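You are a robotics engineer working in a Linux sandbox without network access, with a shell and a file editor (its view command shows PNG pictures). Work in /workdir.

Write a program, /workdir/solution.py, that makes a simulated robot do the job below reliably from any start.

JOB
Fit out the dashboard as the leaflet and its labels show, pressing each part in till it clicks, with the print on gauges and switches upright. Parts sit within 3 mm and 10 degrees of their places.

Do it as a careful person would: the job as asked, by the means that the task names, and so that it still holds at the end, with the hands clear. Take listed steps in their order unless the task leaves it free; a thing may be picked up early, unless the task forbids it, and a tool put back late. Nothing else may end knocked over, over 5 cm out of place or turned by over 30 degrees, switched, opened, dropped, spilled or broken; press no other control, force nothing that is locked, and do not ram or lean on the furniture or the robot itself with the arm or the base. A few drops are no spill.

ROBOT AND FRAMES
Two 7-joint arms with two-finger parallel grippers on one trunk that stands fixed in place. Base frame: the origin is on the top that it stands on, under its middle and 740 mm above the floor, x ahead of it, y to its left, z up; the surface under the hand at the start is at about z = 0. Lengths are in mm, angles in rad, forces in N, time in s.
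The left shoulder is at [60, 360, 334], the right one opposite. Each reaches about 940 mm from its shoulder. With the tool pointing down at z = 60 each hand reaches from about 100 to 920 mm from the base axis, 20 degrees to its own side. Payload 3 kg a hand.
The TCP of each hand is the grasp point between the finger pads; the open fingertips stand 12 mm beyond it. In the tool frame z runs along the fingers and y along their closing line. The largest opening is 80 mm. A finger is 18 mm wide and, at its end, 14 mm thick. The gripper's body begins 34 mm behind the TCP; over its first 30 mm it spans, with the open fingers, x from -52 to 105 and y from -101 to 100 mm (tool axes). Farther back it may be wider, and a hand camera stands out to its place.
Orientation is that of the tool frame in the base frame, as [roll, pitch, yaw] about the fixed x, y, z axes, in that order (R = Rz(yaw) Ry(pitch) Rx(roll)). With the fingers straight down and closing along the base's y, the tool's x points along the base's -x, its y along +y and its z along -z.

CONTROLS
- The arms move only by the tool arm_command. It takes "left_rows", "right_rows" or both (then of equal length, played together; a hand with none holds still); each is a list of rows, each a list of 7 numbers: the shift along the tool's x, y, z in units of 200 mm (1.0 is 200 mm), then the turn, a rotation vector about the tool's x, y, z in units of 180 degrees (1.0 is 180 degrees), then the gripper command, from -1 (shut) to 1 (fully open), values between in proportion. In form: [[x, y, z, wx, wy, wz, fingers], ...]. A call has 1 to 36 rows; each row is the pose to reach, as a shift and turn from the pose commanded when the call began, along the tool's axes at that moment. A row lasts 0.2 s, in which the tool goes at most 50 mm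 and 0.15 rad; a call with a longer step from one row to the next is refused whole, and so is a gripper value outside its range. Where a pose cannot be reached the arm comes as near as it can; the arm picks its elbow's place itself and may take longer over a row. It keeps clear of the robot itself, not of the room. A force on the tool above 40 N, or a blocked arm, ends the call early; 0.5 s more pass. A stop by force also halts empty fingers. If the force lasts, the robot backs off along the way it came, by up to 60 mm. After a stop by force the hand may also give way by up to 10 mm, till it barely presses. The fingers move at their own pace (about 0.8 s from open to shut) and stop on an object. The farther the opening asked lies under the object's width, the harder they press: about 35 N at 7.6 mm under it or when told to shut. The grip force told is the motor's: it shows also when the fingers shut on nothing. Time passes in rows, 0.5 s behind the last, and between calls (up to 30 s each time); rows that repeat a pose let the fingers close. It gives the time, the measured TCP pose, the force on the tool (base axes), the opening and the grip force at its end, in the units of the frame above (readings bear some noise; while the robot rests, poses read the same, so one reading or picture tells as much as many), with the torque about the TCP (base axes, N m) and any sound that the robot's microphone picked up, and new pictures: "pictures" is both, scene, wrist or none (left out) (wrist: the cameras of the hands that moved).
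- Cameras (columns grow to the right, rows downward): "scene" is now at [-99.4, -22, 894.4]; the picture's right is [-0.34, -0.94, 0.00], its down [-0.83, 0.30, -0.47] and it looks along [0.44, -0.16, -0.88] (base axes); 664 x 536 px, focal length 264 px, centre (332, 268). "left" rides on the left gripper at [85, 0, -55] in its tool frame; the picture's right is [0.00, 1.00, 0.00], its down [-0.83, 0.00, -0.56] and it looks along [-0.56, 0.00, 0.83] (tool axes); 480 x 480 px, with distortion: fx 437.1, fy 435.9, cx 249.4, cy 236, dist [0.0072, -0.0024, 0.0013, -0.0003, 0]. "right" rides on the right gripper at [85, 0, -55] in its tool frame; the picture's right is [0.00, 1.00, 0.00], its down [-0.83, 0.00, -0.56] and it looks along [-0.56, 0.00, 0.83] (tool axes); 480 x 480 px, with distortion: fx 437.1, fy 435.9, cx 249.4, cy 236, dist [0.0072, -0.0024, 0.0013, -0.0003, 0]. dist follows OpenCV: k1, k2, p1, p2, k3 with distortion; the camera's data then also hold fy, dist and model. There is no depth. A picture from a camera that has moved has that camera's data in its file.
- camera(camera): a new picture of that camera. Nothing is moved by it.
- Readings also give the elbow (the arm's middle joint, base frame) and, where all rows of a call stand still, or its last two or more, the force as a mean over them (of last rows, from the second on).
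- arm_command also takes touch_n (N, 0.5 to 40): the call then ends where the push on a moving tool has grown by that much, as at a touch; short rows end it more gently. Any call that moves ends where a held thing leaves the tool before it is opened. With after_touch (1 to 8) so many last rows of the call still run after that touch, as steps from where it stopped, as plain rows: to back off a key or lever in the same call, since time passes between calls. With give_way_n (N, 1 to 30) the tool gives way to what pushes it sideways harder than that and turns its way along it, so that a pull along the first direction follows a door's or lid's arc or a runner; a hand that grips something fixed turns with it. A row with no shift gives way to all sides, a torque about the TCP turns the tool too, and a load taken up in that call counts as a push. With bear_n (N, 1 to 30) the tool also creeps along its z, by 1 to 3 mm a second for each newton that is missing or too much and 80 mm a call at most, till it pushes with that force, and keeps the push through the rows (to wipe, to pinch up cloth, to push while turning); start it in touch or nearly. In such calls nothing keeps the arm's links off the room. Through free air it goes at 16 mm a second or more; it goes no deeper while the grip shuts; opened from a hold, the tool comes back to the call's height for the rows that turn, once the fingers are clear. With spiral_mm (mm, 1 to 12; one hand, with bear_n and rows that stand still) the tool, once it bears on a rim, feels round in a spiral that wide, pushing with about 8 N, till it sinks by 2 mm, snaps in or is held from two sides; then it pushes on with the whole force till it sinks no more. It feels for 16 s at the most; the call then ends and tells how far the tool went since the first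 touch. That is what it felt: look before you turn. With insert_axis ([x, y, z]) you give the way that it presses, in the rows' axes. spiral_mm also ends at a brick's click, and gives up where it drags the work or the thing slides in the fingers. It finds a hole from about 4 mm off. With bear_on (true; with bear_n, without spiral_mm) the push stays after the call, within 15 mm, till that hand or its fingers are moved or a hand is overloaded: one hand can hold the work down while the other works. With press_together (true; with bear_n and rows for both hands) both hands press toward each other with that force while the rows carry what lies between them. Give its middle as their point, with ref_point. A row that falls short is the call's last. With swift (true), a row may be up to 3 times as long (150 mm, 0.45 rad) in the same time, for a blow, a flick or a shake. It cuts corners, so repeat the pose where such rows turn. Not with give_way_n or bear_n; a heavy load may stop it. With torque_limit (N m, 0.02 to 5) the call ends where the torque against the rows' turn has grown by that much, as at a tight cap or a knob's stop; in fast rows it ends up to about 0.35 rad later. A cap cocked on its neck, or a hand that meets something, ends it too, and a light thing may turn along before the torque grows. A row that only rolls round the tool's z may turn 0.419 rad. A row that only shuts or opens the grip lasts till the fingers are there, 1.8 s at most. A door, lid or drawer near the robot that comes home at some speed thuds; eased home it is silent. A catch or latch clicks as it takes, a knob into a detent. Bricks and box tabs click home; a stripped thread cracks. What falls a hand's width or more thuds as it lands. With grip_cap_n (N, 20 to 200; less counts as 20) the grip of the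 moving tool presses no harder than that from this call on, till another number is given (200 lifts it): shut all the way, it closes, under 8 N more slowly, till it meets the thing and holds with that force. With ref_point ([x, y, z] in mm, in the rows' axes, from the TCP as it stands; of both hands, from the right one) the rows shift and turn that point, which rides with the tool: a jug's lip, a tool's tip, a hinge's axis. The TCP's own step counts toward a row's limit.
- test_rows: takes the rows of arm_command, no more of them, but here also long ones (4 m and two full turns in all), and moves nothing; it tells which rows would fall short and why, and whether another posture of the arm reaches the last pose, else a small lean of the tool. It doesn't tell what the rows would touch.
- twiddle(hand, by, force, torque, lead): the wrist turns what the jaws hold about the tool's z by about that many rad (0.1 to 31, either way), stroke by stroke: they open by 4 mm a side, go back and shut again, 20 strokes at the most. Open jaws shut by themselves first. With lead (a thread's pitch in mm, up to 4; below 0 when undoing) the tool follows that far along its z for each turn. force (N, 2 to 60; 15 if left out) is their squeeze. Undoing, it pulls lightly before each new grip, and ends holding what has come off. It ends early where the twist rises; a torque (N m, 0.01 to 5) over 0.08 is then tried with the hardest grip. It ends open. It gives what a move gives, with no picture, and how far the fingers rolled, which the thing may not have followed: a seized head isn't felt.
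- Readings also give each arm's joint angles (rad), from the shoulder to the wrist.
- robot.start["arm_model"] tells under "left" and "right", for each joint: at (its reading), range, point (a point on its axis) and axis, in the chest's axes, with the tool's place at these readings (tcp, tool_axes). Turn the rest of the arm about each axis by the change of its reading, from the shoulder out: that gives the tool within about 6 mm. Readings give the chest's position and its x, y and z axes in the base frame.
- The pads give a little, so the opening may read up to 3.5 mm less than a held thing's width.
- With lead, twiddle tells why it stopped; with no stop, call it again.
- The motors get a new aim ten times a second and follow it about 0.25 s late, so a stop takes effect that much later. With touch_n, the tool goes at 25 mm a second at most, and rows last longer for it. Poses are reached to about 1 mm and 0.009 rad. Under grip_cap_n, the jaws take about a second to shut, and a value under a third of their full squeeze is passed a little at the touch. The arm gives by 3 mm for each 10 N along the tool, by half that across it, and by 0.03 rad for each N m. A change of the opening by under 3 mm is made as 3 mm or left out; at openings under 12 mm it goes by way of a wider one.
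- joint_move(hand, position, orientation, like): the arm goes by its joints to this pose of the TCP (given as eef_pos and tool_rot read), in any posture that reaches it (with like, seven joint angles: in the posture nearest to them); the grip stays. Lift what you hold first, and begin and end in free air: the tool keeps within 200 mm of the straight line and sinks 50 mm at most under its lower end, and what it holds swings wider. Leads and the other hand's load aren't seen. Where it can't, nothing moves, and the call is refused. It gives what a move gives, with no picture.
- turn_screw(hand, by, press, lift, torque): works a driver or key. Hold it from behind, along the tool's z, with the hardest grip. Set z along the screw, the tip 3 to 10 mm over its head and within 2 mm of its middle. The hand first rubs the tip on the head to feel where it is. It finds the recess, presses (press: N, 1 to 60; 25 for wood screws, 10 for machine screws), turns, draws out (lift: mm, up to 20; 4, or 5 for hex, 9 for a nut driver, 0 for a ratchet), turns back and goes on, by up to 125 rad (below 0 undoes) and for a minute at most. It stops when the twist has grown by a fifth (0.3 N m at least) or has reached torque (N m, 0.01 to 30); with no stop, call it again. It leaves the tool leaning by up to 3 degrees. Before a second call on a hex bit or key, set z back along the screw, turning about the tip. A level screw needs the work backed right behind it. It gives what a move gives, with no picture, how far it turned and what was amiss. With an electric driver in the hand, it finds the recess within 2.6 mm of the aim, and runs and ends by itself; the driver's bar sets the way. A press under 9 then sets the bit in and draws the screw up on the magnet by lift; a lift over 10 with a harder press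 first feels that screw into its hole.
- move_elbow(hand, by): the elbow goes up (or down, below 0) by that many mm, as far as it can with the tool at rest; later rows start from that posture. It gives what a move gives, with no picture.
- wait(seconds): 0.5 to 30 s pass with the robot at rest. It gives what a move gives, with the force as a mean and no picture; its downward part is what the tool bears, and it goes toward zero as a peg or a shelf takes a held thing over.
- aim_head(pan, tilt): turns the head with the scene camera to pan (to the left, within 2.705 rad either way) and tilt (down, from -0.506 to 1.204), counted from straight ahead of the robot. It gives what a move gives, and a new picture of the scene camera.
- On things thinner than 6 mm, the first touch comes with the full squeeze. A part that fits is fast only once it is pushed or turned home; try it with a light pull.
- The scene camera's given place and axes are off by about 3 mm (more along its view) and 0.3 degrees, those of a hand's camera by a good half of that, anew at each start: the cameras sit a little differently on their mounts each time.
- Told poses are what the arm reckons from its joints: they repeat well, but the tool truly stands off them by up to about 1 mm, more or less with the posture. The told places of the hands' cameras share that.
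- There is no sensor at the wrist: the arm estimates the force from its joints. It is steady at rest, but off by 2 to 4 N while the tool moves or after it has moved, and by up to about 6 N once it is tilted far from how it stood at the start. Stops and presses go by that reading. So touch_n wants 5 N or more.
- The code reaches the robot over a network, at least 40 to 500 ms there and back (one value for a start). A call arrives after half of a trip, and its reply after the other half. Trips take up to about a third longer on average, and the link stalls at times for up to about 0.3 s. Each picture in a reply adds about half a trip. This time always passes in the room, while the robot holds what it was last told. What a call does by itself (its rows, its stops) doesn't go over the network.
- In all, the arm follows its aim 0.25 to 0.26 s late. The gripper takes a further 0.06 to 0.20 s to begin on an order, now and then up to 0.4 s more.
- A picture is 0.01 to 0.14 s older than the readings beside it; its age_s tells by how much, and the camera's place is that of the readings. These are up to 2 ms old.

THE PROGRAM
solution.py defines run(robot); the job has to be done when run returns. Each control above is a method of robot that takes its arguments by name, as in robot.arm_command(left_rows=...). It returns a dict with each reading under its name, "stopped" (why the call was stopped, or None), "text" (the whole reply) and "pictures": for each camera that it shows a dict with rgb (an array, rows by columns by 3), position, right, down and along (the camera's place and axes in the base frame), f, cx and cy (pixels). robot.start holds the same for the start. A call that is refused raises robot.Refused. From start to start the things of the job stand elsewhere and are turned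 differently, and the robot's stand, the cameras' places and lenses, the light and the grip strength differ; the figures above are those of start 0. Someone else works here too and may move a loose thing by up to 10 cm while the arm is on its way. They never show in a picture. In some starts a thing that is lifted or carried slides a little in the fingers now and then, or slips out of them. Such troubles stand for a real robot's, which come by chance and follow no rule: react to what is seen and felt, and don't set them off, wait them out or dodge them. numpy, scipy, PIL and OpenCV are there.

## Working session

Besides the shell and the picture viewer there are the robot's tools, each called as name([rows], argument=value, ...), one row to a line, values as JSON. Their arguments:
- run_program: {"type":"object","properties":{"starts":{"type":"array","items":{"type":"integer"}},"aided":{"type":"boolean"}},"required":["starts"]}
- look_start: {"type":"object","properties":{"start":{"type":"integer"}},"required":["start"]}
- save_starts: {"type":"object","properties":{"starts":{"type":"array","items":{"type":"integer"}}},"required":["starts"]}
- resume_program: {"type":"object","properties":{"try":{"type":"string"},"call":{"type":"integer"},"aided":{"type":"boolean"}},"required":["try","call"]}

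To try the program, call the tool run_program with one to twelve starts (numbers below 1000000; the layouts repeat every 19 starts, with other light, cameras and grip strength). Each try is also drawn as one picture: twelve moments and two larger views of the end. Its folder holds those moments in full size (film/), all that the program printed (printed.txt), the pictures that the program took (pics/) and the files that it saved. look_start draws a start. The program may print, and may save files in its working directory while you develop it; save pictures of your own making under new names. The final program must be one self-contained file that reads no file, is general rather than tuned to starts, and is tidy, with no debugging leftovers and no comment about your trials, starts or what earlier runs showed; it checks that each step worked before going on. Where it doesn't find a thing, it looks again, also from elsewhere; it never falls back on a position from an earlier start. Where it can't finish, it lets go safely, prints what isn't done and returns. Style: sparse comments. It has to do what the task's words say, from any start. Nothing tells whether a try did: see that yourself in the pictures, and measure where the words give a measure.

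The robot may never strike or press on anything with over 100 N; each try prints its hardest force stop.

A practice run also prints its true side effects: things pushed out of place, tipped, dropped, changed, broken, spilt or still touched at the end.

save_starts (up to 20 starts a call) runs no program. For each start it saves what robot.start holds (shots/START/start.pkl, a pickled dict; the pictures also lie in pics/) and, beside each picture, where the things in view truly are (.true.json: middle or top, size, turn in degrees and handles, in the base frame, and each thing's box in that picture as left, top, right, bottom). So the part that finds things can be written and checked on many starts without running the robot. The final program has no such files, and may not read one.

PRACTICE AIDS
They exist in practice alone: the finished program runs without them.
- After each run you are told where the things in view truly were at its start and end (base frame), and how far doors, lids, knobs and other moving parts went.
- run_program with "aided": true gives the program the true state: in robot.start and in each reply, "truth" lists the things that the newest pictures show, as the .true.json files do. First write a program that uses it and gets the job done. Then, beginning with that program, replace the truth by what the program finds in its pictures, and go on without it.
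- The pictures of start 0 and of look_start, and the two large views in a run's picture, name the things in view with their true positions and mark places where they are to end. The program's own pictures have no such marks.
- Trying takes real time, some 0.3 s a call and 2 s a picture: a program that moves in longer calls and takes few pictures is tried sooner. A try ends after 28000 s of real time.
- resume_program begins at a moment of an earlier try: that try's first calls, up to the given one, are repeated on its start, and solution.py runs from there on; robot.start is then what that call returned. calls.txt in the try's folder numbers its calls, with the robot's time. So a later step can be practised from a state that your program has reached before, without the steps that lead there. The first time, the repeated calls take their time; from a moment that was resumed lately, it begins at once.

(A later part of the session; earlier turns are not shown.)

```bash
cd /workdir/src && wc -l *.py && cat p1_kin.py p2_body.py
```

```text
   19 dev_head.py
  190 p1_kin.py
  258 p2_body.py
  195 p3_shapes.py
  199 p4_picture.py
  292 p5_world.py
  194 p6_plan.py
  338 p7_job.py
 1685 total
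"""Fits out the dashboard: gauges, switches, fuses, fuse cover, outlet, stop button and cap.

Lengths are in mm, angles in rad. A pose is a 4 x 4 matrix in the base frame. The frame of a part
has its origin in the middle of its foot, z up and y toward the top of its print.
"""
import copy
import itertools
from dataclasses import dataclass

import cv2
import numpy as np
from scipy.optimize import linear_sum_assignment
from scipy.spatial import ConvexHull
from scipy.spatial.transform import Rotation

HANDS = ("left", "right")
OTHER = {"left": "right", "right": "left"}
UP = np.array([0.0, 0.0, 1.0])
inv = np.linalg.inv
norm = np.linalg.norm


class Trouble(Exception):
    """A step did not work."""


class Slip(Exception):
    """The held part has left the hand."""


# ---------------------------------------------------------------- poses

def pose(position=(0, 0, 0), turn=(0, 0, 0)):
    T = np.eye(4)
    T[:3, :3] = Rotation.from_rotvec(turn).as_matrix()
    T[:3, 3] = position
    return T


def flat(x, y, z=0.0, yaw=0.0):
    return pose((x, y, z), (0, 0, yaw))


def raised(T, height):
    return flat(0, 0, height) @ T


def carry(T, points):
    return np.asarray(points, float) @ T[:3, :3].T + T[:3, 3]


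def yaw_of(T):
    return np.arctan2(T[1, 0], T[0, 0])


def turn_of(T):
    return Rotation.from_matrix(T[:3, :3]).as_rotvec()


def upright(T):
    return T[2, 2] > 0.8


def wrap(angle):
    return (angle + np.pi) % (2 * np.pi) - np.pi


def tool_down(position, heading, lean=0.0):
    """Tool pose whose camera looks toward heading; a lean above 0 steepens its view."""
    return flat(*position, heading) @ pose(turn=(0, np.pi + lean, 0))


# ---------------------------------------------------------------- arm model

def spin(axis, angles):
    K = np.cross(np.eye(3), axis)
    angles = np.asarray(angles)[..., None, None]
    return np.eye(3) + np.sin(angles) * K + (1 - np.cos(angles)) * (K @ K)


def angle_about(axis, a, b):
    return np.arctan2(np.cross(a, b) @ axis, np.sum(a * b, -1) - (a @ axis) * (b @ axis))


def two_turns(first, second, a, b, sign):
    """Angles about two square axes with spin(first) @ spin(second) @ a = b; nan where none."""
    s, t = b @ first, a @ second
    rest = np.sum(b * b, -1) - s * s - t * t
    out = sign * np.sqrt(np.where(rest >= 0, rest, np.nan))
    mid = s[:, None] * first + t[:, None] * second + out[:, None] * np.cross(first, second)
    return angle_about(first, mid, b), angle_about(second, a, mid)


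def turned(R, v):
    return (R @ v[..., None])[..., 0]


PALM_BALLS = ([(0, y, -66, 33) for y in (-68, -34, 0, 34, 68)]
              + [(85, 0, -62, 28), (55, 0, -85, 24), (-33, 0, -58, 23)])
WRIST_BALLS = [(0, 0, -125, 45), (0, 0, -170, 45), (0, 0, -215, 48), (0, 0, -258, 44)]
MAST_BALLS = np.array([(0, 0, 20, 52), (0, 0, 62, 38)]
                      + [(x, y, 95, 14) for x in range(-100, 61, 20) for y in (-14, 14)]
                      + [(18 - 0.19 * z, 0, z, 36) for z in range(140, 900, 45)], float)


def gaps(centres, radii, balls):
    """Least distance from each set of balls to other balls."""
    square = (np.sum(centres ** 2, -1)[..., None] + np.sum(balls[..., None, :, :3] ** 2, -1)
              - 2 * centres @ balls[..., :3].swapaxes(-1, -2))
    return (np.sqrt(abs(square)) - radii[:, None] - balls[..., None, :, 3]).min((-1, -2))


class Arm:
    """Kinematics of one arm, and its shape as balls."""

    def __init__(self, model, chest):
        self.at = np.array(model["at"])
        self.low, self.high = np.array(model["range"]).T
        self.axis = np.array(model["axis"])
        self.axis /= norm(self.axis, axis=1, keepdims=True)
        self.point = np.array(model["point"]) + chest
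        self.tool = pose(np.array(model["tcp"]) + chest,
                         Rotation.from_matrix(np.array(model["tool_axes"]).T).as_rotvec())
        a, p = self.axis, self.point
        self.shoulder, elbow, wrist = p[1], p[3], p[4]
        back = a[4] * np.sign(a[4] @ (elbow - wrist))
        side = np.sign(a[0][2])
        balls = [(0, (*p[0][:2], z), r) for z, r in ((20, 80), (80, 72), (140, 60), (200, 60))]
        balls += [(0, p[0] * (1, 1, 0) + (-80, 0, 50), 75)]
        balls += [(1, p[1] + s * a[1], 62) for s in (-65, 0, 65)]
        balls += [(1, p[1] - 70 * UP - 35 * side * a[1], 60)]
        balls += [(2, p[1] + s * (p[2] - p[1]), 62) for s in (0.3, 0.5, 0.7, 0.9)]
        balls += [(3, elbow + s * a[3], 60) for s in (-55, 0, 55)]
        balls += [(4, wrist + s * back, 60) for s in (340, 280, 225)]
        balls += [(5, wrist + s * back + 78 * side * a[5], r) for s, r in ((190, 38), (140, 34), (90, 34))]
        balls += [(5, wrist + 75 * side * a[5], 52), (6, wrist, 52)]
        balls += [(7, carry(self.tool, b[:3]), b[3]) for b in PALM_BALLS + WRIST_BALLS]
        self.link, self.centre, self.radius = (np.array(c) for c in zip(*balls))

    def links(self, Q):
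        R, t = [np.tile(np.eye(3), (len(Q), 1, 1))], [np.zeros((len(Q), 3))]
        for j in range(7):
            S = spin(self.axis[j], Q[:, j] - self.at[j])
            t.append(t[-1] + turned(R[-1], self.point[j] - S @ self.point[j]))
            R.append(R[-1] @ S)
        return np.stack(R, 1), np.stack(t, 1)

    def shape(self, Q):
        """Ball centres and tool poses of these postures."""
        R, t = self.links(np.atleast_2d(Q))
        T = np.tile(np.eye(4), (len(R), 1, 1))
        T[:, :3, :3], T[:, :3, 3] = R[:, 7], t[:, 7]
        return turned(R[:, self.link], self.centre) + t[:, self.link], T @ self.tool

    def balls(self, q):
        return np.column_stack([self.shape(q)[0][0], self.radius])

    def own_room(self, centres):
        """Room to spare between the arm and itself or the camera mast."""
        link, radius = self.link, self.radius
        balls = np.concatenate([centres, np.tile(radius[:, None], (len(centres), 1, 1))], 2)
        palm = np.flatnonzero(link == 7)[:len(PALM_BALLS)]
        pairs = ((link >= 5, link <= 1, 32), (link == 7, link == 2, 28), (palm, np.isin(link, (4, 5)), 5))
        found = [gaps(centres[:, a], radius[a], balls[:, b]) - margin for a, b, margin in pairs]
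        return np.min(found + [gaps(centres[:, link > 1], radius[link > 1], MAST_BALLS) - 3], 0)

    def postures(self, T):
        """The postures that reach a tool pose, swept over the last joint."""
        a, p, shoulder = self.axis, self.point, self.shoulder
        last = np.tile(np.arange(self.low[6], self.high[6], 0.03) - self.at[6], 4)
        wrist_side, shoulder_side = np.repeat([[1, 1, -1, -1], [1, -1, 1, -1]], len(last) // 4, 1)
        G = T @ inv(self.tool)
        undo = spin(a[6], -last)
        R6 = G[:3, :3] @ undo
        reach = shoulder - carry(G, p[6] + undo @ (p[4] - p[6]))
        upper, fore = (v - (v @ a[3]) * a[3] for v in (shoulder - p[3], p[4] - p[3]))
        cos = (upper @ upper + fore @ fore - np.sum(reach ** 2, 1)) / (2 * norm(upper) * norm(fore))
        elbow = angle_about(a[3], fore, upper) - np.arccos(np.where(abs(cos) <= 1, cos, np.nan))
        seen = spin(a[3], -elbow) @ (shoulder - p[3]) + p[3] - p[4]
        fifth, sixth = two_turns(a[4], a[5], turned(R6.swapaxes(1, 2), reach), seen, wrist_side)
        R3 = R6 @ spin(a[5], -sixth) @ spin(a[4], -fifth) @ spin(a[3], -elbow)
        first, second = two_turns(a[0], a[1], np.tile(a[2], (len(last), 1)), R3 @ a[2], shoulder_side)
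        rest = spin(a[1], -second) @ spin(a[0], -first) @ R3
        third = angle_about(a[2], a[3], rest @ a[3])
        Q = np.column_stack([first, second, third, elbow, fifth, sixth, last]) + self.at
        Q = self.low + (Q - self.low) % (2 * np.pi)
        return Q[(Q <= self.high).all(1)]

    def slack(self, Q):
        return np.minimum(Q - self.low, self.high - Q).min(-1)


# ---------------------------------------------------------------- obstacles and motion

def box(T, size, centre=(0, 0, 0)):
    return inv(T @ pose(centre)), np.array(size) / 2


def box_gaps(centres, radii, boxes):
    """Least distance from each set of balls to the boxes."""
    least = np.full(centres.shape[:-2], np.inf)
    for back, half in boxes:
        d = abs(carry(back, centres)) - half
        d = norm(np.maximum(d, 0), axis=-1) + np.minimum(d.max(-1), 0)
        least = np.minimum(least, (d - radii).min(-1))
    return least


def finger_balls(opening):
    one = np.array([(x, 7, z, 7) for x in (-3, 3) for z in (5, -4)] + [(0, 12, -15, 10), (0, 17, -27, 11)], float)
    one[:, 1] += opening / 2
    return np.vstack([one, one * (1, -1, 1, 1)])


def tool_balls(opening):
    """The fingers and the underside of the hand, more finely than the arm's balls."""
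    under = ([(x, y, -46, 12) for x in (-14, 14) for y in range(-90, 91, 20)]
             + [(x, y, -50, 12) for x in (-40, 76, 94) for y in (-10, 10)])
    return np.vstack([finger_balls(opening), under])


class Body:
    """The robot: its readings, and moves that keep clear of the room."""

    def __init__(self, robot):
        self.robot = robot
        self.readings = dict(robot.start)
        chest = np.array(self.readings["chest position"])
        self.arm = {h: Arm(self.readings["arm_model"][h], chest) for h in HANDS}
        self.opening = {h: self.readings[h + "_opening"] for h in HANDS}
        self.load = {h: [] for h in HANDS}
        self.bumps = {h: [] for h in HANDS}
        self.resting, self.clicks, self.pops = {}, 0, 0
        self.walls, self.tall, self.low = [], [], []
        self.random = np.random.default_rng(0)

    def call(self, name, **arguments):
        reply = getattr(self.robot, name)(**arguments)
        before = {h: self.joints(h) for h in HANDS}  #dev
        self.readings.update(reply)
        self.calls = getattr(self, "calls", 0) + 1  #dev
        for h in HANDS:  #dev
            if name == "arm_command" and norm(self.joints(h) - before[h]) > 0.5: log(f"    drift {h} {(self.joints(h) - before[h]).round(2).tolist()}")  #dev
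            if name == "joint_move" and h == arguments["hand"] and norm(self.joints(h) - arguments["like"]) > 0.5: log(f"    unlike {h} {(self.joints(h) - arguments['like']).round(2).tolist()}")  #dev
        for line in reply["text"].splitlines():  #dev
            if line.startswith("heard") and line != "heard: snap" or "left the tool" in line or "passed its limit" in line or "block" in line or "slid" in line: log("    ! " + name + " " + line[:200])  #dev
        heard = " ".join(line for line in reply["text"].splitlines() if line.startswith("heard"))
        self.clicks += "snap" in heard or "click" in heard
        self.pops += "pop" in heard
        stopped = reply.get("stopped") or ""
        for hand in HANDS:
            if self.load[hand] and ("left the tool" in stopped or self.width(hand) < 2):
                self.load[hand] = []
                raise Slip()
        return stopped

    def tool(self, hand):
        turn = Rotation.from_euler("xyz", self.readings[hand + "_tool_rot"]).as_rotvec()
        return pose(self.readings[hand + "_eef_pos"], turn)

    def joints(self, hand):
        return np.array(self.readings[hand + "_joint angles"])

    def width(self, hand):
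        return self.readings[hand + "_opening"]

    def balls(self, hand):
        return self.arm[hand].balls(self.joints(hand))

    def rows(self, hand, target, step):
        change = inv(self.tool(hand)) @ target
        shift, turn = change[:3, 3], turn_of(change)
        count = min(int(max(norm(shift) / step, norm(turn) / 0.1)) + 1, 33)
        fingers = float(np.clip(self.opening[hand] / 40 - 1, -1, 1))
        return [[*(shift * k / count / 200).tolist(), *(turn * k / count / np.pi).tolist(), fingers]
                for k in range(1, count + 1)]

    def slide(self, hand, target, step=25.0, **options):
        """A short straight move; gives why it stopped, if it did."""
        for _ in range(2):
            stopped = self.call("arm_command", **{hand + "_rows": self.rows(hand, target, step)}, **options)
            if stopped or options or norm((self.tool(hand) - target)[:3, 3]) < 3:
                break
        return stopped

    def stay(self, hand, count=1, **options):
        rows = self.rows(hand, self.tool(hand), 1.0) * count
        return self.call("arm_command", **{hand + "_rows": rows}, **options)

    def grip(self, hand, opening):
        self.opening[hand] = opening
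        self.stay(hand, 2)

    def push(self, hand, force, **options):
        """Bears straight down; tells whether something clicked."""
        clicks = self.clicks
        self.stay(hand, 3, bear_n=force, insert_axis=(-self.tool(hand)[2, :3]).tolist(), **options)
        return self.clicks > clicks

    def room(self, hand, Q, other, moving=False):
        """Room to spare at these postures; a moving arm keeps well above the low things too."""
        arm = self.arm[hand]
        centres, T = arm.shape(Q)
        free, radius = centres[:, arm.link > 1], arm.radius[arm.link > 1]
        found = [arm.own_room(centres), gaps(free, radius, other) - 33,
                 box_gaps(free, radius, self.walls) - 50, box_gaps(free, radius, self.tall) - 10 - 12 * moving,
                 (free[..., 2] - radius).min(1) - 8]
        if moving:
            tips = np.vstack([finger_balls(self.opening[hand])[[0, 6]] + (0, 0, 0, 8), *self.load[hand]])
            ends = tips[:, :3] @ T[:, :3, :3].swapaxes(1, 2) + T[:, None, :3, 3]
            found += [box_gaps(np.hstack([free, ends]), np.append(radius, tips[:, 3]), self.tall + self.low) - 15,
                      gaps(ends, tips[:, 3], np.vstack([other, self.fixed_balls(hand)])) - 22,
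                      gaps(ends, tips[:, 3], MAST_BALLS) - 5, -300 * T[:, 2, 2] - 60, 620 - T[:, 2, 3]]
            found += [200 * (norm(Q - bump, axis=1) - 0.3) for bump in self.bumps[hand]]
        return np.min(found, 0)

    def fixed_balls(self, hand):
        """What stays in place of an arm however it turns."""
        arm = self.arm[hand]
        return np.vstack([self.balls(hand)[arm.link == 0], (*arm.shoulder, 62)])

    def reach(self, hand, poses):
        """Cost and postures of the best way to run through nearby tool poses; None if there is none."""
        arm, other = self.arm[hand], self.fixed_balls(OTHER[hand])
        ways, cost = None, 0
        for T in reversed(poses):
            Q = arm.postures(T)
            Q = Q[(arm.slack(Q) > 0.08) & (Q[:, 3] > 0.62)]
            if ways is not None and len(Q):
                step = norm(ways[0][:, None] - Q, axis=2)
                Q, cost = Q[step.argmin(1)], cost + np.where(step.min(1) < 0.9, 0, np.inf)
            if not len(Q):
                return None
            spare = self.room(hand, Q, other)
            strain = (0.5 * Q[:, 2] ** 2 + 0.5 * Q[:, 4] ** 2 + 2 * np.exp(-arm.slack(Q) / 0.15)
                      + 2 * np.exp((0.62 - Q[:, 3]) / 0.2) + 2 * np.exp(-abs(spare) / 12))
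            cost = cost + np.where(spare > 0, strain / len(poses), np.inf)
            keep = np.isfinite(cost)
            if not keep.any():
                return None
            ways, cost = [W[keep] for W in [Q] + (ways or [])], cost[keep]
        best = cost.argmin()
        return cost[best], np.array([W[best] for W in ways])

    def route(self, hand, goal):
        """Postures from here to the goal with free straight runs of the joints between them."""
        arm, start, other = self.arm[hand], self.joints(hand), self.balls(OTHER[hand])
        if self.room(hand, goal, other)[0] < -5:
            raise Trouble(f"no room for the {hand} arm")
        tight = np.minimum(self.room(hand, np.array([start, goal]), other, True) - 4, 0)

        def free(a, b):
            Q = np.linspace(a, b, int(norm(b - a) / 0.04) + 2)
            away = np.array([norm(Q - start, axis=1), norm(Q - goal, axis=1)])
            allowed = (tight[:, None] * np.clip(1.5 - away / 0.5, 0, 1)).min(0)
            return (self.room(hand, Q, other, True) >= allowed).all()

        if free(start, goal):
            return [goal]
        trees = [[[start]], [[goal]]]
        for attempt in range(1500):
            mine, theirs = trees[attempt % 2], trees[1 - attempt % 2]
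            aim = start + self.random.random() * (goal - start) + self.random.normal(0, 0.25 + attempt / 600, 7)
            aim = np.clip(aim, arm.low + 0.08, arm.high - 0.08)
            near = min(mine, key=lambda way: norm(way[-1] - aim))
            aim = near[-1] + (aim - near[-1]) * min(1, 0.8 / norm(aim - near[-1]))
            if not free(near[-1], aim):
                continue
            mine.append(near + [aim])
            facing = min(theirs, key=lambda way: norm(way[-1] - aim))
            if free(aim, facing[-1]):
                way = (mine[-1] + facing[::-1])[::-1 if attempt % 2 else 1]
                short = [0]
                while short[-1] < len(way) - 1:
                    here = short[-1]
                    short.append(next(k for k in range(len(way) - 1, here, -1)
                                      if k == here + 1 or free(way[here], way[k])))
                return [way[k] for k in short[1:]]
        raise Trouble(f"no free way for the {hand} arm")

    def swing(self, hand, goal):
        """Runs the joints to a posture, in pieces over which the tool goes nearly straight; tells if they got there."""
        arm, start = self.arm[hand], self.joints(hand)
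        poses = arm.shape(np.linspace(start, goal, 11))[1]
        path = poses[:, :3, 3]
        bow = norm(path - np.linspace(path[0], path[-1], 11), axis=1).max()
        if bow > 90 or path[:, 2].min() < min(path[0, 2], path[-1, 2]) - 25:
            return self.swing(hand, (start + goal) / 2) and self.swing(hand, goal)
        turn = Rotation.from_matrix(poses[-1, :3, :3]).as_euler("xyz")
        try:
            stopped = self.call("joint_move", hand=hand, position=path[-1].tolist(),
                                orientation=turn.tolist(), like=goal.tolist())
        except self.robot.Refused:
            log(f"    refused {hand} {start.round(2).tolist()} {goal.round(2).tolist()}")  #dev
            any(self.slide(hand, T, 30) for T in poses[2:7:2])
            return False
        if stopped:
            ahead = goal - self.joints(hand)
            self.bumps[hand].append(self.joints(hand) + 0.3 * ahead / max(norm(ahead), 0.3))
            raise Trouble(f"the {hand} arm met something")
        return norm(self.joints(hand) - goal) < 0.8

    def travel(self, hand, goal):
        target = self.arm[hand].shape(goal)[1][0]
        for attempt in range(6):
            off = inv(self.tool(hand)) @ target
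            if norm(off[:3, 3]) < 4 and norm(turn_of(off)) < 0.03 and norm(self.joints(hand) - goal) < 1 + attempt / 2:
                return
            all(self.swing(hand, q) for q in self.route(hand, goal))
        raise Trouble(f"the {hand} arm does not get there")

    def rests(self, hand):
        """Postures in free air ahead of the shoulders, with the tool about down."""
        arm = self.arm[hand]
        Q = self.random.uniform((-2, -0.9, -1, 1.0, -0.6, -0.4, -2), (2, 0.7, 1, 2.9, 0.6, 0.4, 2), (6000, 7))
        Q[:, 5] += np.pi - Q[:, 1] - Q[:, 3]
        x, _, z = arm.shape(Q)[1][:, :3, 3].T
        Q = Q[(arm.slack(Q) > 0.15) & (x > 100) & (z > 200)]
        return Q[self.room(hand, Q, self.fixed_balls(OTHER[hand]), True) > 8][:500]

    def make_way(self, hand, balls, margin=70.0):
        """Folds an arm away from the given balls, unless it is as well where it is."""
        arm, here = self.arm[hand], self.joints(hand)
        if hand not in self.resting:
            self.resting[hand] = self.rests(hand)
        Q = self.resting[hand]
        Q = np.vstack([here, Q[self.room(hand, Q, self.balls(OTHER[hand]), True) > 5]])
        centres = arm.shape(Q)[0]
        gap = np.array([gaps(centres[:, arm.link == k], arm.radius[arm.link == k], balls) for k in range(1, 8)])
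        cost = norm(np.maximum(margin - gap, 0), axis=0) + 10 * np.maximum(40 - gap.min(0), 0) + 6 * norm(Q - here, axis=1)
        for k in cost.argsort()[:3]:
            try:
                return self.travel(hand, Q[k])
            except Trouble:
                continue

    def approach(self, hand, postures):
        """Clears the other arm from these postures and from the way there, and goes to the first of them."""
        arm, other = self.arm[hand], OTHER[hand]
        passing = np.linspace(self.joints(hand), postures[0], 5)[1:-1]
        there, between = (np.vstack([arm.balls(q)[arm.link > 1] for q in Q]) for Q in (postures, passing))
        balls = np.vstack([there, between * (1, 1, 1, 0.3)])
        if gaps(balls[:, :3], balls[:, 3], self.balls(other)[arm.link > 0]) < 55:
            self.make_way(other, balls)
        if gaps(there[:, :3], there[:, 3], self.balls(other)[arm.link > 0]) < 40:
            self.make_way(hand, self.balls(other)[arm.link > 1], 200)
            self.make_way(other, there)
        self.travel(hand, postures[0])
```

```bash
cd /workdir/src && cat p6_plan.py
```

```text
# ---------------------------------------------------------------- planning

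HOVER = 78.0  # height of a carried part's foot over the bench
LEANS = np.radians([0, 12, -12, 24, -24, 36, -33, 48, 56, 64])
CAMERA = pose((85, 0, -55), (0, -0.59, 0))


def stances(kind):
    """How a hand may stand to a part, the plainest first: cost, lean, shift and twist."""
    twists = {share * kind.play for share in (0, 0.5, -0.5, 1, -1)}
    return sorted((4 * abs(lean) + shift / 2 + 8 * abs(twist) ** 0.3, lean, shift, twist)
                  for lean in LEANS for shift in kind.shifts for twist in twists)


def grasps(part, T, lean, shift):
    """Tool poses in the frame of a part that lies at T, each with the width between the pads."""
    shape, shift, tips = part.shape, shift * np.sign(lean), 12 * np.cos(lean) + 8 * abs(np.sin(lean))
    if upright(T):
        return [(flat(0, 0, 0, heading) @ tool_down((shift - part.kind.ahead, 0, height + tips), 0, lean), width)
                for heading, width, height in part.kind.grips]
    x, y, z = carry(T, shape.waist)
    z = max(z, carry(T, shape.corners)[:, 2].min() + tips + 0.5)
    return [(inv(T) @ flat(x, y, z, np.arctan2(T[1, k], T[0, k]) + side) @ tool_down((shift, 0, 0), 0, lean), shape.size[k])
            for k in (0, 1) if abs(T[2, k]) < 0.25 for side in (-np.pi / 2, np.pi / 2)]


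@dataclass
class Way:
    """How a hand gets at a part: its grasp in the part's frame, and the postures above and at it."""
    cost: float
    hand: str
    grasp: np.ndarray
    width: float
    opening: float
    postures: np.ndarray
    twist: float = 0.0


@dataclass
class Plan:
    cost: float
    take: Way
    put: Way
    goal: np.ndarray  # the rim of the seat, or a pose on the bench
    seats: bool = False


def twisted(T, twist):
    return flat(*T[:3, 3], twist) @ flat(*-T[:3, 3]) @ T


def over(rim):
    return raised(rim, HOVER + 14 - rim[2, 3])


class Planner:
    """Chooses hands, grasps and postures."""

    def __init__(self, body, world):
        self.body, self.world = body, world
        self.reached, self.barred = {}, []

    def reach(self, hand, *poses):
        for barred, T in self.barred:
            off = inv(T) @ poses[-1]
            if hand == barred and norm(off[:3, 3]) < 5 and norm(turn_of(off)) < 0.1:
                return None
        key = hand, np.round(np.array(poses) * (30, 30, 30, 1)).astype(int).tobytes()
        if key not in self.reached:
            self.reached[key] = self.body.reach(hand, poses)
        return self.reached[key]

    def effort(self, hand, found):
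        return found[0] + 0.25 * norm(found[1][0] - self.body.joints(hand))

    def hand_room(self, T, opening, things):
        """Room round the hand on its way down to a pose."""
        balls = tool_balls(opening)
        balls = np.vstack([np.column_stack([carry(raised(T, up), balls[:, :3]), balls[:, 3]]) for up in (0, 12, 24, 40)])
        feet = np.vstack([self.body.fixed_balls(hand)[:2] for hand in HANDS])
        return min(clearance(balls, things), (balls[:, 2] - balls[:, 3]).min() + 3,
                   gaps(balls[:, :3], balls[:, 3], feet) - 30)

    def on_bench(self, part, T, hand, grasp, width, twist=0.0):
        """The way to take a part up or put it down at a pose, if there is one."""
        tool = twisted(T @ grasp, twist)
        found = self.reach(hand, raised(tool, HOVER), tool)
        if not found:
            return None
        things = [(shape, raised(at, -3 * (shape is STAND and part.kind is FUSE))) for shape, at in self.world.things(part)]
        room, opening = max((self.hand_room(tool, width + extra, things + [(part.shape, T)]), width + extra)
                            for extra in (21, 16, 11, 7)[twist == 0:])
        return Way(found[0] + 6 / room, hand, grasp, width, opening, found[1], twist) if room > 1 else None

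    def depth_held(self, part, rim, grasp, width):
        """How deep a part can go in before the opening fingers would touch its neighbours."""
        for depth in np.append(np.arange(part.kind.depth, 2, -1.5), 0):
            if self.hand_room(raised(rim, -depth) @ grasp, width + 9, self.world.things(part)) > 1:
                return depth
        return 0

    def at_seat(self, part, rim, hand, grasp, width):
        depth = self.depth_held(part, rim, grasp, width)
        if depth < min(8, part.kind.depth / 2):
            return None
        found = self.reach(hand, over(rim) @ grasp, raised(rim, -depth) @ grasp)
        return found and Way(found[0] + 2 * (1 - depth / part.kind.depth), hand, grasp, width, width + 6, found[1])

    def takes(self, part, T, stance):
        """The ways to take a part up in this stance, the cheapest first."""
        (cost, lean, shift, twist), found = stance, []
        for hand, (grasp, width) in itertools.product(HANDS, grasps(part, T, lean, shift)):
            way = self.on_bench(part, T, hand, grasp, width, twist)
            if way:
                way.cost = cost + self.effort(hand, (way.cost, way.postures))
                found.append(way)
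        return sorted(found, key=lambda way: way.cost)

    def direct(self, part, T, limit):
        """The best plan from T straight to the seat, in stances that cost less than limit."""
        best = None
        for stance in stances(part.kind):
            if stance[0] > limit or best and best.cost < stance[0] + 3:
                break
            for take, turn in itertools.product(self.takes(part, T, stance), part.kind.alike):
                if best and take.cost + 0.5 > best.cost:
                    break
                rim = self.world.panel @ part.rim @ flat(0, 0, 0, turn)
                put = self.at_seat(part, rim, take.hand, take.grasp, take.width)
                if put:
                    cost = take.cost + put.cost + 0.25 * norm(put.postures[0] - take.postures[0])
                    cost += 3 * (len(part.kind.alike) == 2 and turn > 0)
                    if not best or cost < best.cost:
                        best = Plan(cost, take, put, rim, True)
        return best

    def spots(self, part):
        """Free places on the bench, the handiest first."""
        world = self.world
        places = [world.panel @ flat(u, v, -PANEL_TOP) for u in range(-500, 501, 40) for v in range(-260, 181, 40)]
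        places = [T for T in places
                  if clearance(np.array([[*T[:2, 3], 20, 0]]), world.things(part)) > part.shape.radius + 12]
        return sorted(places, key=lambda T: norm((T - part.pose)[:2, 3]) + 1.5 * norm((T - world.panel)[:2, 3]))[:30]

    def turn_up(self, part, T, spots, limit):
        """A plan that takes a toppled part with the hand leaning one way and puts it down leaning the other."""
        rests = [np.eye(4)] + [part.shape.lying(down) for down in part.kind.downs]
        better = np.array([rest[2, :3] for rest in rests if rest[2, 2] > T[2, 2] + 0.3])
        found = []
        for stance in stances(part.kind):
            if stance[3] or abs(stance[1]) < 0.3 or stance[0] > limit:
                continue
            for take, lean in itertools.product(self.takes(part, T, stance), LEANS):
                there = tool_down((0, 0, 0), 0, lean) @ inv(take.grasp)
                there = part.shape.grounded(flat(*-carry(there, part.shape.middle)) @ there)
                tilt = np.arccos(min((better @ there[2, :3]).max(), 1))
                if tilt < 0.3 and self.hand_room(flat(1000, 0) @ there @ take.grasp, take.width, []) > 3:
                    found.append((take.cost + 15 * tilt + 4 * abs(lean) - 6 * there[2, 2], take, there))
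        for cost, take, there in sorted(found, key=lambda one: one[0])[:8]:
            for spot, yaw in itertools.product(spots, turns(8)):
                goal = spot @ flat(0, 0, 0, yaw) @ there
                put = self.on_bench(part, goal, take.hand, take.grasp, take.width)
                if put and put.cost < 5:
                    return Plan(cost + put.cost, take, put, goal)
        return None

    def relay(self, part, spots, onward):
        """A plan to a free spot on the bench from which onward has a plan."""
        rest = np.eye(4) if upright(part.pose) else part.shape.grounded(flat(*-part.pose[:3, 3]) @ part.pose)
        yaws, plans = (0, 0.6, -0.6) if upright(part.pose) else turns(8), {}
        for stance in stances(part.kind):
            for take, k, yaw in itertools.product(self.takes(part, part.pose, stance)[:4], range(len(spots)), yaws):
                goal = spots[k] @ flat(0, 0, 0, yaw) @ rest
                put = self.on_bench(part, goal, take.hand, take.grasp, take.width)
                if put and (k, yaw) not in plans:
                    plans[k, yaw] = onward(goal)
                if put and plans[k, yaw]:
                    return Plan(take.cost + put.cost + plans[k, yaw].cost + 2, take, put, goal)
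        return None

    def plan(self, part):
        """The next move for a loose part."""
        T, standing = part.pose, upright(part.pose)
        if not standing and part.kind is not FUSE:
            spots = self.spots(part)
            return (self.turn_up(part, T, spots, np.inf)
                    or self.relay(part, spots, lambda goal: self.turn_up(part, goal, spots, 8)))
        plan = self.direct(part, T, np.inf if part.kind is FUSE else 7)
        if plan and plan.cost < 12 or standing and part.kind is FUSE:
            return plan
        plans = plan, self.relay(part, self.spots(part), lambda goal: self.direct(part, goal, 0 if standing else 4))
        return min(filter(None, plans), key=lambda one: one.cost, default=None) or self.direct(part, T, np.inf)
```

```bash
cd /workdir/src && cat p7_job.py
```

```text
# ---------------------------------------------------------------- the job

class Job:
    def __init__(self, robot):
        self.body = Body(robot)
        self.world = World(self.body)
        self.planner = Planner(self.body, self.world)
        self.viewed = []
        self.hand = self.hold = None

    # ---- looking

    def views(self, target):
        """Pictures of a point from a hand steeply above it, from new places first."""
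        body, found = self.body, []
        for hand, heading, lean in itertools.product(HANDS, turns(12), (0.5, 0.2)):
            T = tool_down((0, 0, 0), heading, lean)
            T[:3, 3] = target - carry(T @ CAMERA, (0, -35, 340))
            way = self.planner.reach(hand, T)
            if way and body.room(hand, way[1], body.fixed_balls(OTHER[hand]), True)[0] > 0:
                again = sum(norm(T[:3, 3] - place) < 60 for place in self.viewed)
                found.append((self.planner.effort(hand, way) - 2 * lean + 3 * again, hand, way[1], T[:3, 3]))
        for _, hand, postures, place in sorted(found, key=lambda one: one[0])[:4]:
            self.viewed.append(place)
            try:
                body.approach(hand, postures)
            except Trouble as trouble:
                log(f"  view: {trouble}")  #dev
                continue
            yield self.world.picture(hand)

    def look(self, target, sought=None):
        """Looks at the bench round a point, and brings what is known of it up to date."""
        picture = next(self.views(np.array([*target[:2], 20.0])), None)
        if picture:
            self.world.update(picture, sought)
        return picture

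    def prepare(self):
        world = self.world
        world.survey(world.find_panel())
        log("missing " + ", ".join(p.name for p in world.loose() if p.pose is None))  #dev
        if not any(world.read_panel(picture) for picture in self.views(carry(world.panel, (-15, -30, 0)))):
            raise Trouble("the panel's labels cannot be read")
        log(f"panel {show(world.panel)}")  #dev
        self.planner.reached.clear()
        first = [part.pose[:3, 3] for part in world.of_kind(GAUGE) + world.of_kind(SWITCH) if part.pose is not None]
        if first:
            self.look(np.median(first, 0))

    def search(self, part):
        """Looks all over the bench, one picture at each step."""
        world = self.world
        for picture in world.scene_pictures():
            yield world.survey(picture)
        for u, v in itertools.product((-330, 330, -540, 540, 0), (-220, 20)):
            yield self.look(carry(world.panel, (u, v, 0)), part)

    def locate(self, part, search):
        world = self.world
        if part.kind is FUSE and part.last is None:
            self.locate(world.stand, search)
            if part.slot is None:
                picture = self.look(world.stand.pose[:3, 3], world.stand)
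                if picture is None or world.stand.pose is None or not world.read_stand(picture):
                    raise Trouble("the fuses cannot be told apart")
        for _ in range(1 + part.sure):
            if part.pose is None and part.last is not None:
                self.look(part.last[:3, 3], part)
        if part.pose is None and not any(part.pose is not None for _ in search):
            raise Trouble(f"the {part.name} is not to be seen")

    # ---- handling

    def aim(self, part, way):
        """Looks at a part from above; gives the way as it is then, or None if that is no longer near."""
        body, world, hand = self.body, self.world, way.hand
        if body.opening[hand] > way.opening + 10:
            body.grip(hand, way.opening)
        body.approach(hand, way.postures)
        expected, picture = part.pose, world.picture(hand)
        if picture.shows(carry(expected, part.shape.points)).mean() < 0.6 and part.kind is not LID:
            body.grip(hand, 80)
            picture = world.picture(hand)
        world.update(picture, world.stand if part.slot is not None else part)
        if part.pose is None:
            self.planner.barred.append((hand, twisted(expected @ way.grasp, way.twist)))
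            return None
        change = inv(expected @ way.grasp) @ part.pose @ way.grasp
        if norm(change[:3, 3]) > 15 or norm(turn_of(change)) > 0.15:
            return None
        return self.planner.on_bench(part, part.pose, hand, way.grasp, way.width, way.twist)

    def take(self, part, way):
        body, hand = self.body, way.hand
        target = twisted(part.pose @ way.grasp, way.twist)
        body.opening[hand] = way.opening
        self.planner.barred.append((hand, target))
        body.calls += 1  #dev
        if "fall short" in body.robot.test_rows(**{hand + "_rows": body.rows(hand, target, 10)})["text"]:
            raise Trouble(f"the {hand} arm does not reach the {part.name}")
        above = raised(target, max(64 - target[2, 3], 24))
        body.slide(hand, above, 10) or body.slide(hand, raised(target, -1.5 * (not upright(part.pose))), 4.5, touch_n=8)
        off = inv(body.tool(hand)) @ target
        if norm(off[:3, 3]) < 5:
            body.grip(hand, 0)
        width = body.width(hand)
        log(f"  grip {width} of {way.width:.1f} off {off[:3, 3].round(1)} {(body.readings['stopped'] or '')[:60]}")  #dev
        if body.opening[hand] or abs(width - way.width) > max(3.2, way.width * (0.12 if upright(part.pose) else 0.3)):
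            body.grip(hand, way.opening + 4)
            body.slide(hand, raised(target, HOVER))
            if width < 2:
                self.planner.barred.pop()
                self.lose(part)
            raise Trouble(f"the fingers missed the {part.name}")
        self.planner.barred.pop()
        self.hand, self.hold = hand, inv(body.tool(hand)) @ target @ inv(way.grasp)
        self.hold[1, 3] = inv(way.grasp)[1, 3]
        self.lose(part)
        body.load[hand] = [(*carry(self.hold, (x, 0, part.shape.middle[2])), min(part.shape.radius, 18))
                           for x in np.linspace(-0.4, 0.4, 7) * part.shape.size[0]]
        if way.twist and part.kind is FUSE:  # a twisted fuse would wedge in its slot and lift the stand
            body.slide(hand, twisted(target, 0.08 * np.sign(way.twist)))
            body.slide(hand, target)
        body.slide(hand, raised(body.tool(hand), 14), 5)
        body.slide(hand, raised(target, HOVER))

    def lose(self, part):
        self.world.place(part, None)
        part.slot = None

    def held(self):
        return self.body.tool(self.hand) @ self.hold

    def bring_to(self, T, step, **options):
        """Slides the held part to a pose."""
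        return self.body.slide(self.hand, T @ inv(self.hold), step, **options)

    def let_go(self, opening):
        self.body.load[self.hand], self.hold = [], None
        self.body.grip(self.hand, opening)

    def rise(self):
        T = self.body.tool(self.hand)
        self.body.slide(self.hand, raised(T, max(HOVER + 50 - T[2, 3], 10)))

    def set_down(self, part, way, T):
        self.body.approach(self.hand, way.postures)
        self.see_held(part, self.world.picture(self.hand))
        self.bring_to(raised(T, 8), 12, touch_n=8) or self.bring_to(raised(T, -3), 1.2, touch_n=5)
        part.last = self.held()
        self.let_go(max(way.opening, self.body.width(self.hand) + 7))
        self.rise()

    def see_held(self, part, picture):
        """Measures how the part sits in the hand; it may have slid."""
        tool = self.body.tool(self.hand)
        (T, found), (slid, better) = (picture.fit(part.shape, self.held(), np.array(spread), self.world.things(), tool)
                                      for spread in ((0.6, 0.5, 0.6, 0.005, 0.01, 0.005), (3, 1, 3, 0.01, 0.08, 0.01)))
        a, b = (inv(tool) @ X @ inv(self.hold) for X in (T, slid))  #dev
        log(f"  hand {found:.2f} {a[:3, 3].round(1)} {np.degrees(turn_of(a)).round(1)} slid {better:.2f} {b[:3, 3].round(1)} {np.degrees(turn_of(b)).round(1)} width {self.body.width(self.hand)}" + " SLID" * bool(better > found + 0.15))  #dev
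        keep("hand", part.name, picture, tool, self.hold, T, self.world.panel, self.body.width(self.hand), slid)  #dev
        if better > found + 0.15:
            T, found = slid, better
        if part.kind is GAUGE and upright(T) and picture.needle(T) is not None:
            log(f"  needle {np.degrees(yaw_of(inv(T) @ picture.needle(T))):.1f}")  #dev
            T = picture.needle(T)
        if found > 0.3:
            self.hold = inv(tool) @ T

    def enter(self, part, way, rim):
        """Puts the held part into its hole as far as the fingers allow; gives the rim as seen, or None if it is not in."""
        body, world, hand, kind = self.body, self.world, self.hand, part.kind
        body.approach(hand, way.postures)
        picture, clicks = world.picture(hand), body.clicks
        self.see_held(part, picture)
        room = max(self.planner.depth_held(part, rim, inv(self.hold), body.width(hand)), min(8, kind.depth / 2))
        panel, found = picture.fit(world.board, world.panel, np.array([1.5, 1.5, 1.5, 0.004, 0.004, 0.005]),
                                   [(part.shape, self.held())], rim)
        if found > 0.3:
            rim = panel @ inv(world.panel) @ rim

        def depth():
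            return rim[2, 3] - self.held()[2, 3]

        stopped = self.bring_to(raised(rim, 9), 12, touch_n=8) or self.bring_to(raised(rim, 3), 1.5, touch_n=6)
        aim = (inv(rim) @ self.held())[:3, 3].round(1)  #dev
        stopped or self.bring_to(raised(rim, -room), 1.2, touch_n=6)
        log(f"  hole {found:.2f} {(rim - world.panel @ part.rim)[:3, 3].round(1)} aim {aim} in {depth():.1f} of {room} clicks {body.clicks - clicks}")  #dev
        if -6 < depth() < 2.5 and body.clicks == clicks:
            body.push(hand, 10, spiral_mm=4)
            log(f"  spiral {depth():.1f} off {(inv(rim) @ self.held())[:2, 3].round(1)} clicks {body.clicks - clicks}")  #dev
        astray = norm((rim - self.held())[:2, 3]) > 4 and depth() < 0.7 * kind.depth
        if body.clicks == clicks and (depth() < 2.5 or astray):
            return None
        for force in (15, 26):
            if body.clicks == clicks and room > kind.depth - 2:
                body.push(hand, force)
                log(f"  push {force} {depth():.1f} off {(inv(rim) @ self.held())[:2, 3].round(1)} clicks {body.clicks - clicks}")  #dev
        if body.clicks == clicks and depth() > room + 2 and room <= kind.depth - 2:
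            self.bring_to(raised(self.held(), depth() - room), 3)
        return rim

    def insert(self, part, way, rim):
        body, world, hand = self.body, self.world, self.hand
        clicks = body.clicks
        for _ in range(3):
            seen = self.enter(part, way, rim)
            if seen is not None:
                break
            body.slide(hand, raised(body.tool(hand), 20), 5)
            body.slide(hand, over(rim) @ way.grasp, 10)
        else:
            raise Trouble(f"the {part.name} does not go in")
        part.last, width = self.held(), body.width(hand)
        self.let_go(width + (7 if self.planner.hand_room(body.tool(hand), width + 7, world.things()) > 0 else 4))
        if body.clicks == clicks:
            self.press(part, seen, part.kind.depth - (seen - part.last)[2, 3])
        self.rise()
        if body.clicks == clicks:
            part.last = part.last @ pose(turn=(0.05, 0, 0))
            raise Trouble(f"the {part.name} did not click")
        part.seat = raised(part.rim, -part.kind.depth)
        world.rebuild()

    def point_at(self, place):
        """Brings shut fingers straight above a place on the panel."""
        found = []
        for hand, heading in itertools.product(HANDS, turns(12)):
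            T = tool_down(place + 12 * UP, heading + yaw_of(self.world.panel))
            way = self.planner.reach(hand, raised(T, 60), T)
            if way:
                found.append((self.planner.effort(hand, way), hand, way[1]))
        if not found:
            raise Trouble("the panel is out of reach")
        _, self.hand, postures = min(found, key=lambda one: one[0])
        self.body.approach(self.hand, postures)

    def press(self, part, rim, proud, forces=((20, {}), (30, {}), (30, {"spiral_mm": 2}))):
        """Presses a part home with the foremost point of the shut fingertips on the middle of its top."""
        body, kind = self.body, part.kind
        top, T = carry(rim, (0, 0, part.shape.size[2] - kind.depth)), body.tool(self.hand)
        if T[2, 2] > -0.87 or norm(T[:2, 3] - top[:2]) > 60:
            self.rise()
            self.point_at(top)
        hand, T = self.hand, body.tool(self.hand)
        facing = T[:3, :3].T @ rim[:3, :3] @ (0, kind.slope, -1)
        tip = T[:3, :3] @ (np.clip(10 * facing, -1, 1) * (7, 10, 12))
        body.slide(hand, raised(T, max(top[2] + proud + 10 - tip[2] - T[2, 3], 0)), 10)
        body.grip(hand, 0)
        if body.width(hand) > 3:
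            log(f"  shut on it {body.width(hand)}")  #dev
            body.grip(hand, body.width(hand) + 7)
            return False
        T[:3, 3] = top - tip
        body.slide(hand, raised(T, proud + 6), 10)
        body.slide(hand, raised(T, 3), 3, touch_n=8)
        for force, options in forces:
            clicked = body.push(hand, force, **options)
            log(f"  press {part.name} {force} {options}: top {(body.tool(hand) - T)[:3, 3].round(1)} clicks {clicked}")  #dev
            if clicked:
                return True
        return False

    def mend(self, part):
        """Presses home again what was heard to pop out while a part went in."""
        seated = [other for other in self.world.parts if other.seat is not None]
        for other in sorted(seated, key=lambda other: norm((other.rim - part.rim)[:3, 3]))[:4]:
            if self.body.pops:
                self.body.pops -= self.press(other, self.world.panel @ other.rim, 3, ((20, {}), (30, {})))
                self.rise()
        if self.body.pops:
            raise Trouble(f"a part near the {part.name} has come loose")

    def bring(self, part):
        """Plans a way for a loose part and follows it, to its seat or to a better pose on the bench."""
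        plan = self.planner.plan(part)
        if plan is None:
            part.absent += (part.pose[:2, 3],)
            self.lose(part)
            raise Trouble(f"the {part.name} is out of reach")
        log(f"{part.name}: t {self.body.readings['time_s']:.0f} call {self.body.calls} " + tell(plan, part))  #dev
        take = self.aim(part, plan.take)
        if take is None:
            return
        try:
            self.take(part, take)
            (self.insert if plan.seats else self.set_down)(part, plan.put, plan.goal)
        except Trouble:
            if self.hold is not None:
                self.set_down(part, take, part.last)
            raise

    def fit_part(self, part):
        search = self.search(part)
        for _ in range(14):
            try:
                self.locate(part, search)
                self.bring(part)
            except Slip:
                log(f"SLIP {part.name} at {show(self.held())} call {self.body.calls}")  #dev
                if norm((self.held() - part.last)[:2, 3]) > 30:
                    part.last = self.held()
                self.let_go(self.body.width(self.hand) + 30)
                self.rise()
            except Trouble as trouble:
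                log(f"TROUBLE {trouble} (call {self.body.calls})")  #dev
                if self.hold is not None:
                    raise
                if "to be seen" in str(trouble): break  #dev
            if part.seat is not None:
                return self.mend(part)
        return log(f"GIVE UP {part.name}")  #dev
        raise Trouble(f"the {part.name} could not be fitted")

    def give_up(self):
        """Puts down what is still held, right where it is."""
        if self.hold is not None:
            self.body.load[self.hand] = []
            self.bring_to(raised(self.held(), -self.held()[2, 3] - 5), 8, touch_n=6)
            self.let_go(self.body.width(self.hand) + 7)
            self.rise()


def run(robot):
    job = Job(robot)
    try:
        job.prepare()
        for part in job.world.parts:
            job.fit_part(part)
    except Trouble as trouble:
        print("Stopped:", trouble)
        job.give_up()
    finally:  #dev
        finish()  #dev
    print("Not done:", ", ".join(part.name for part in job.world.parts if part.seat is None) or "nothing")
```

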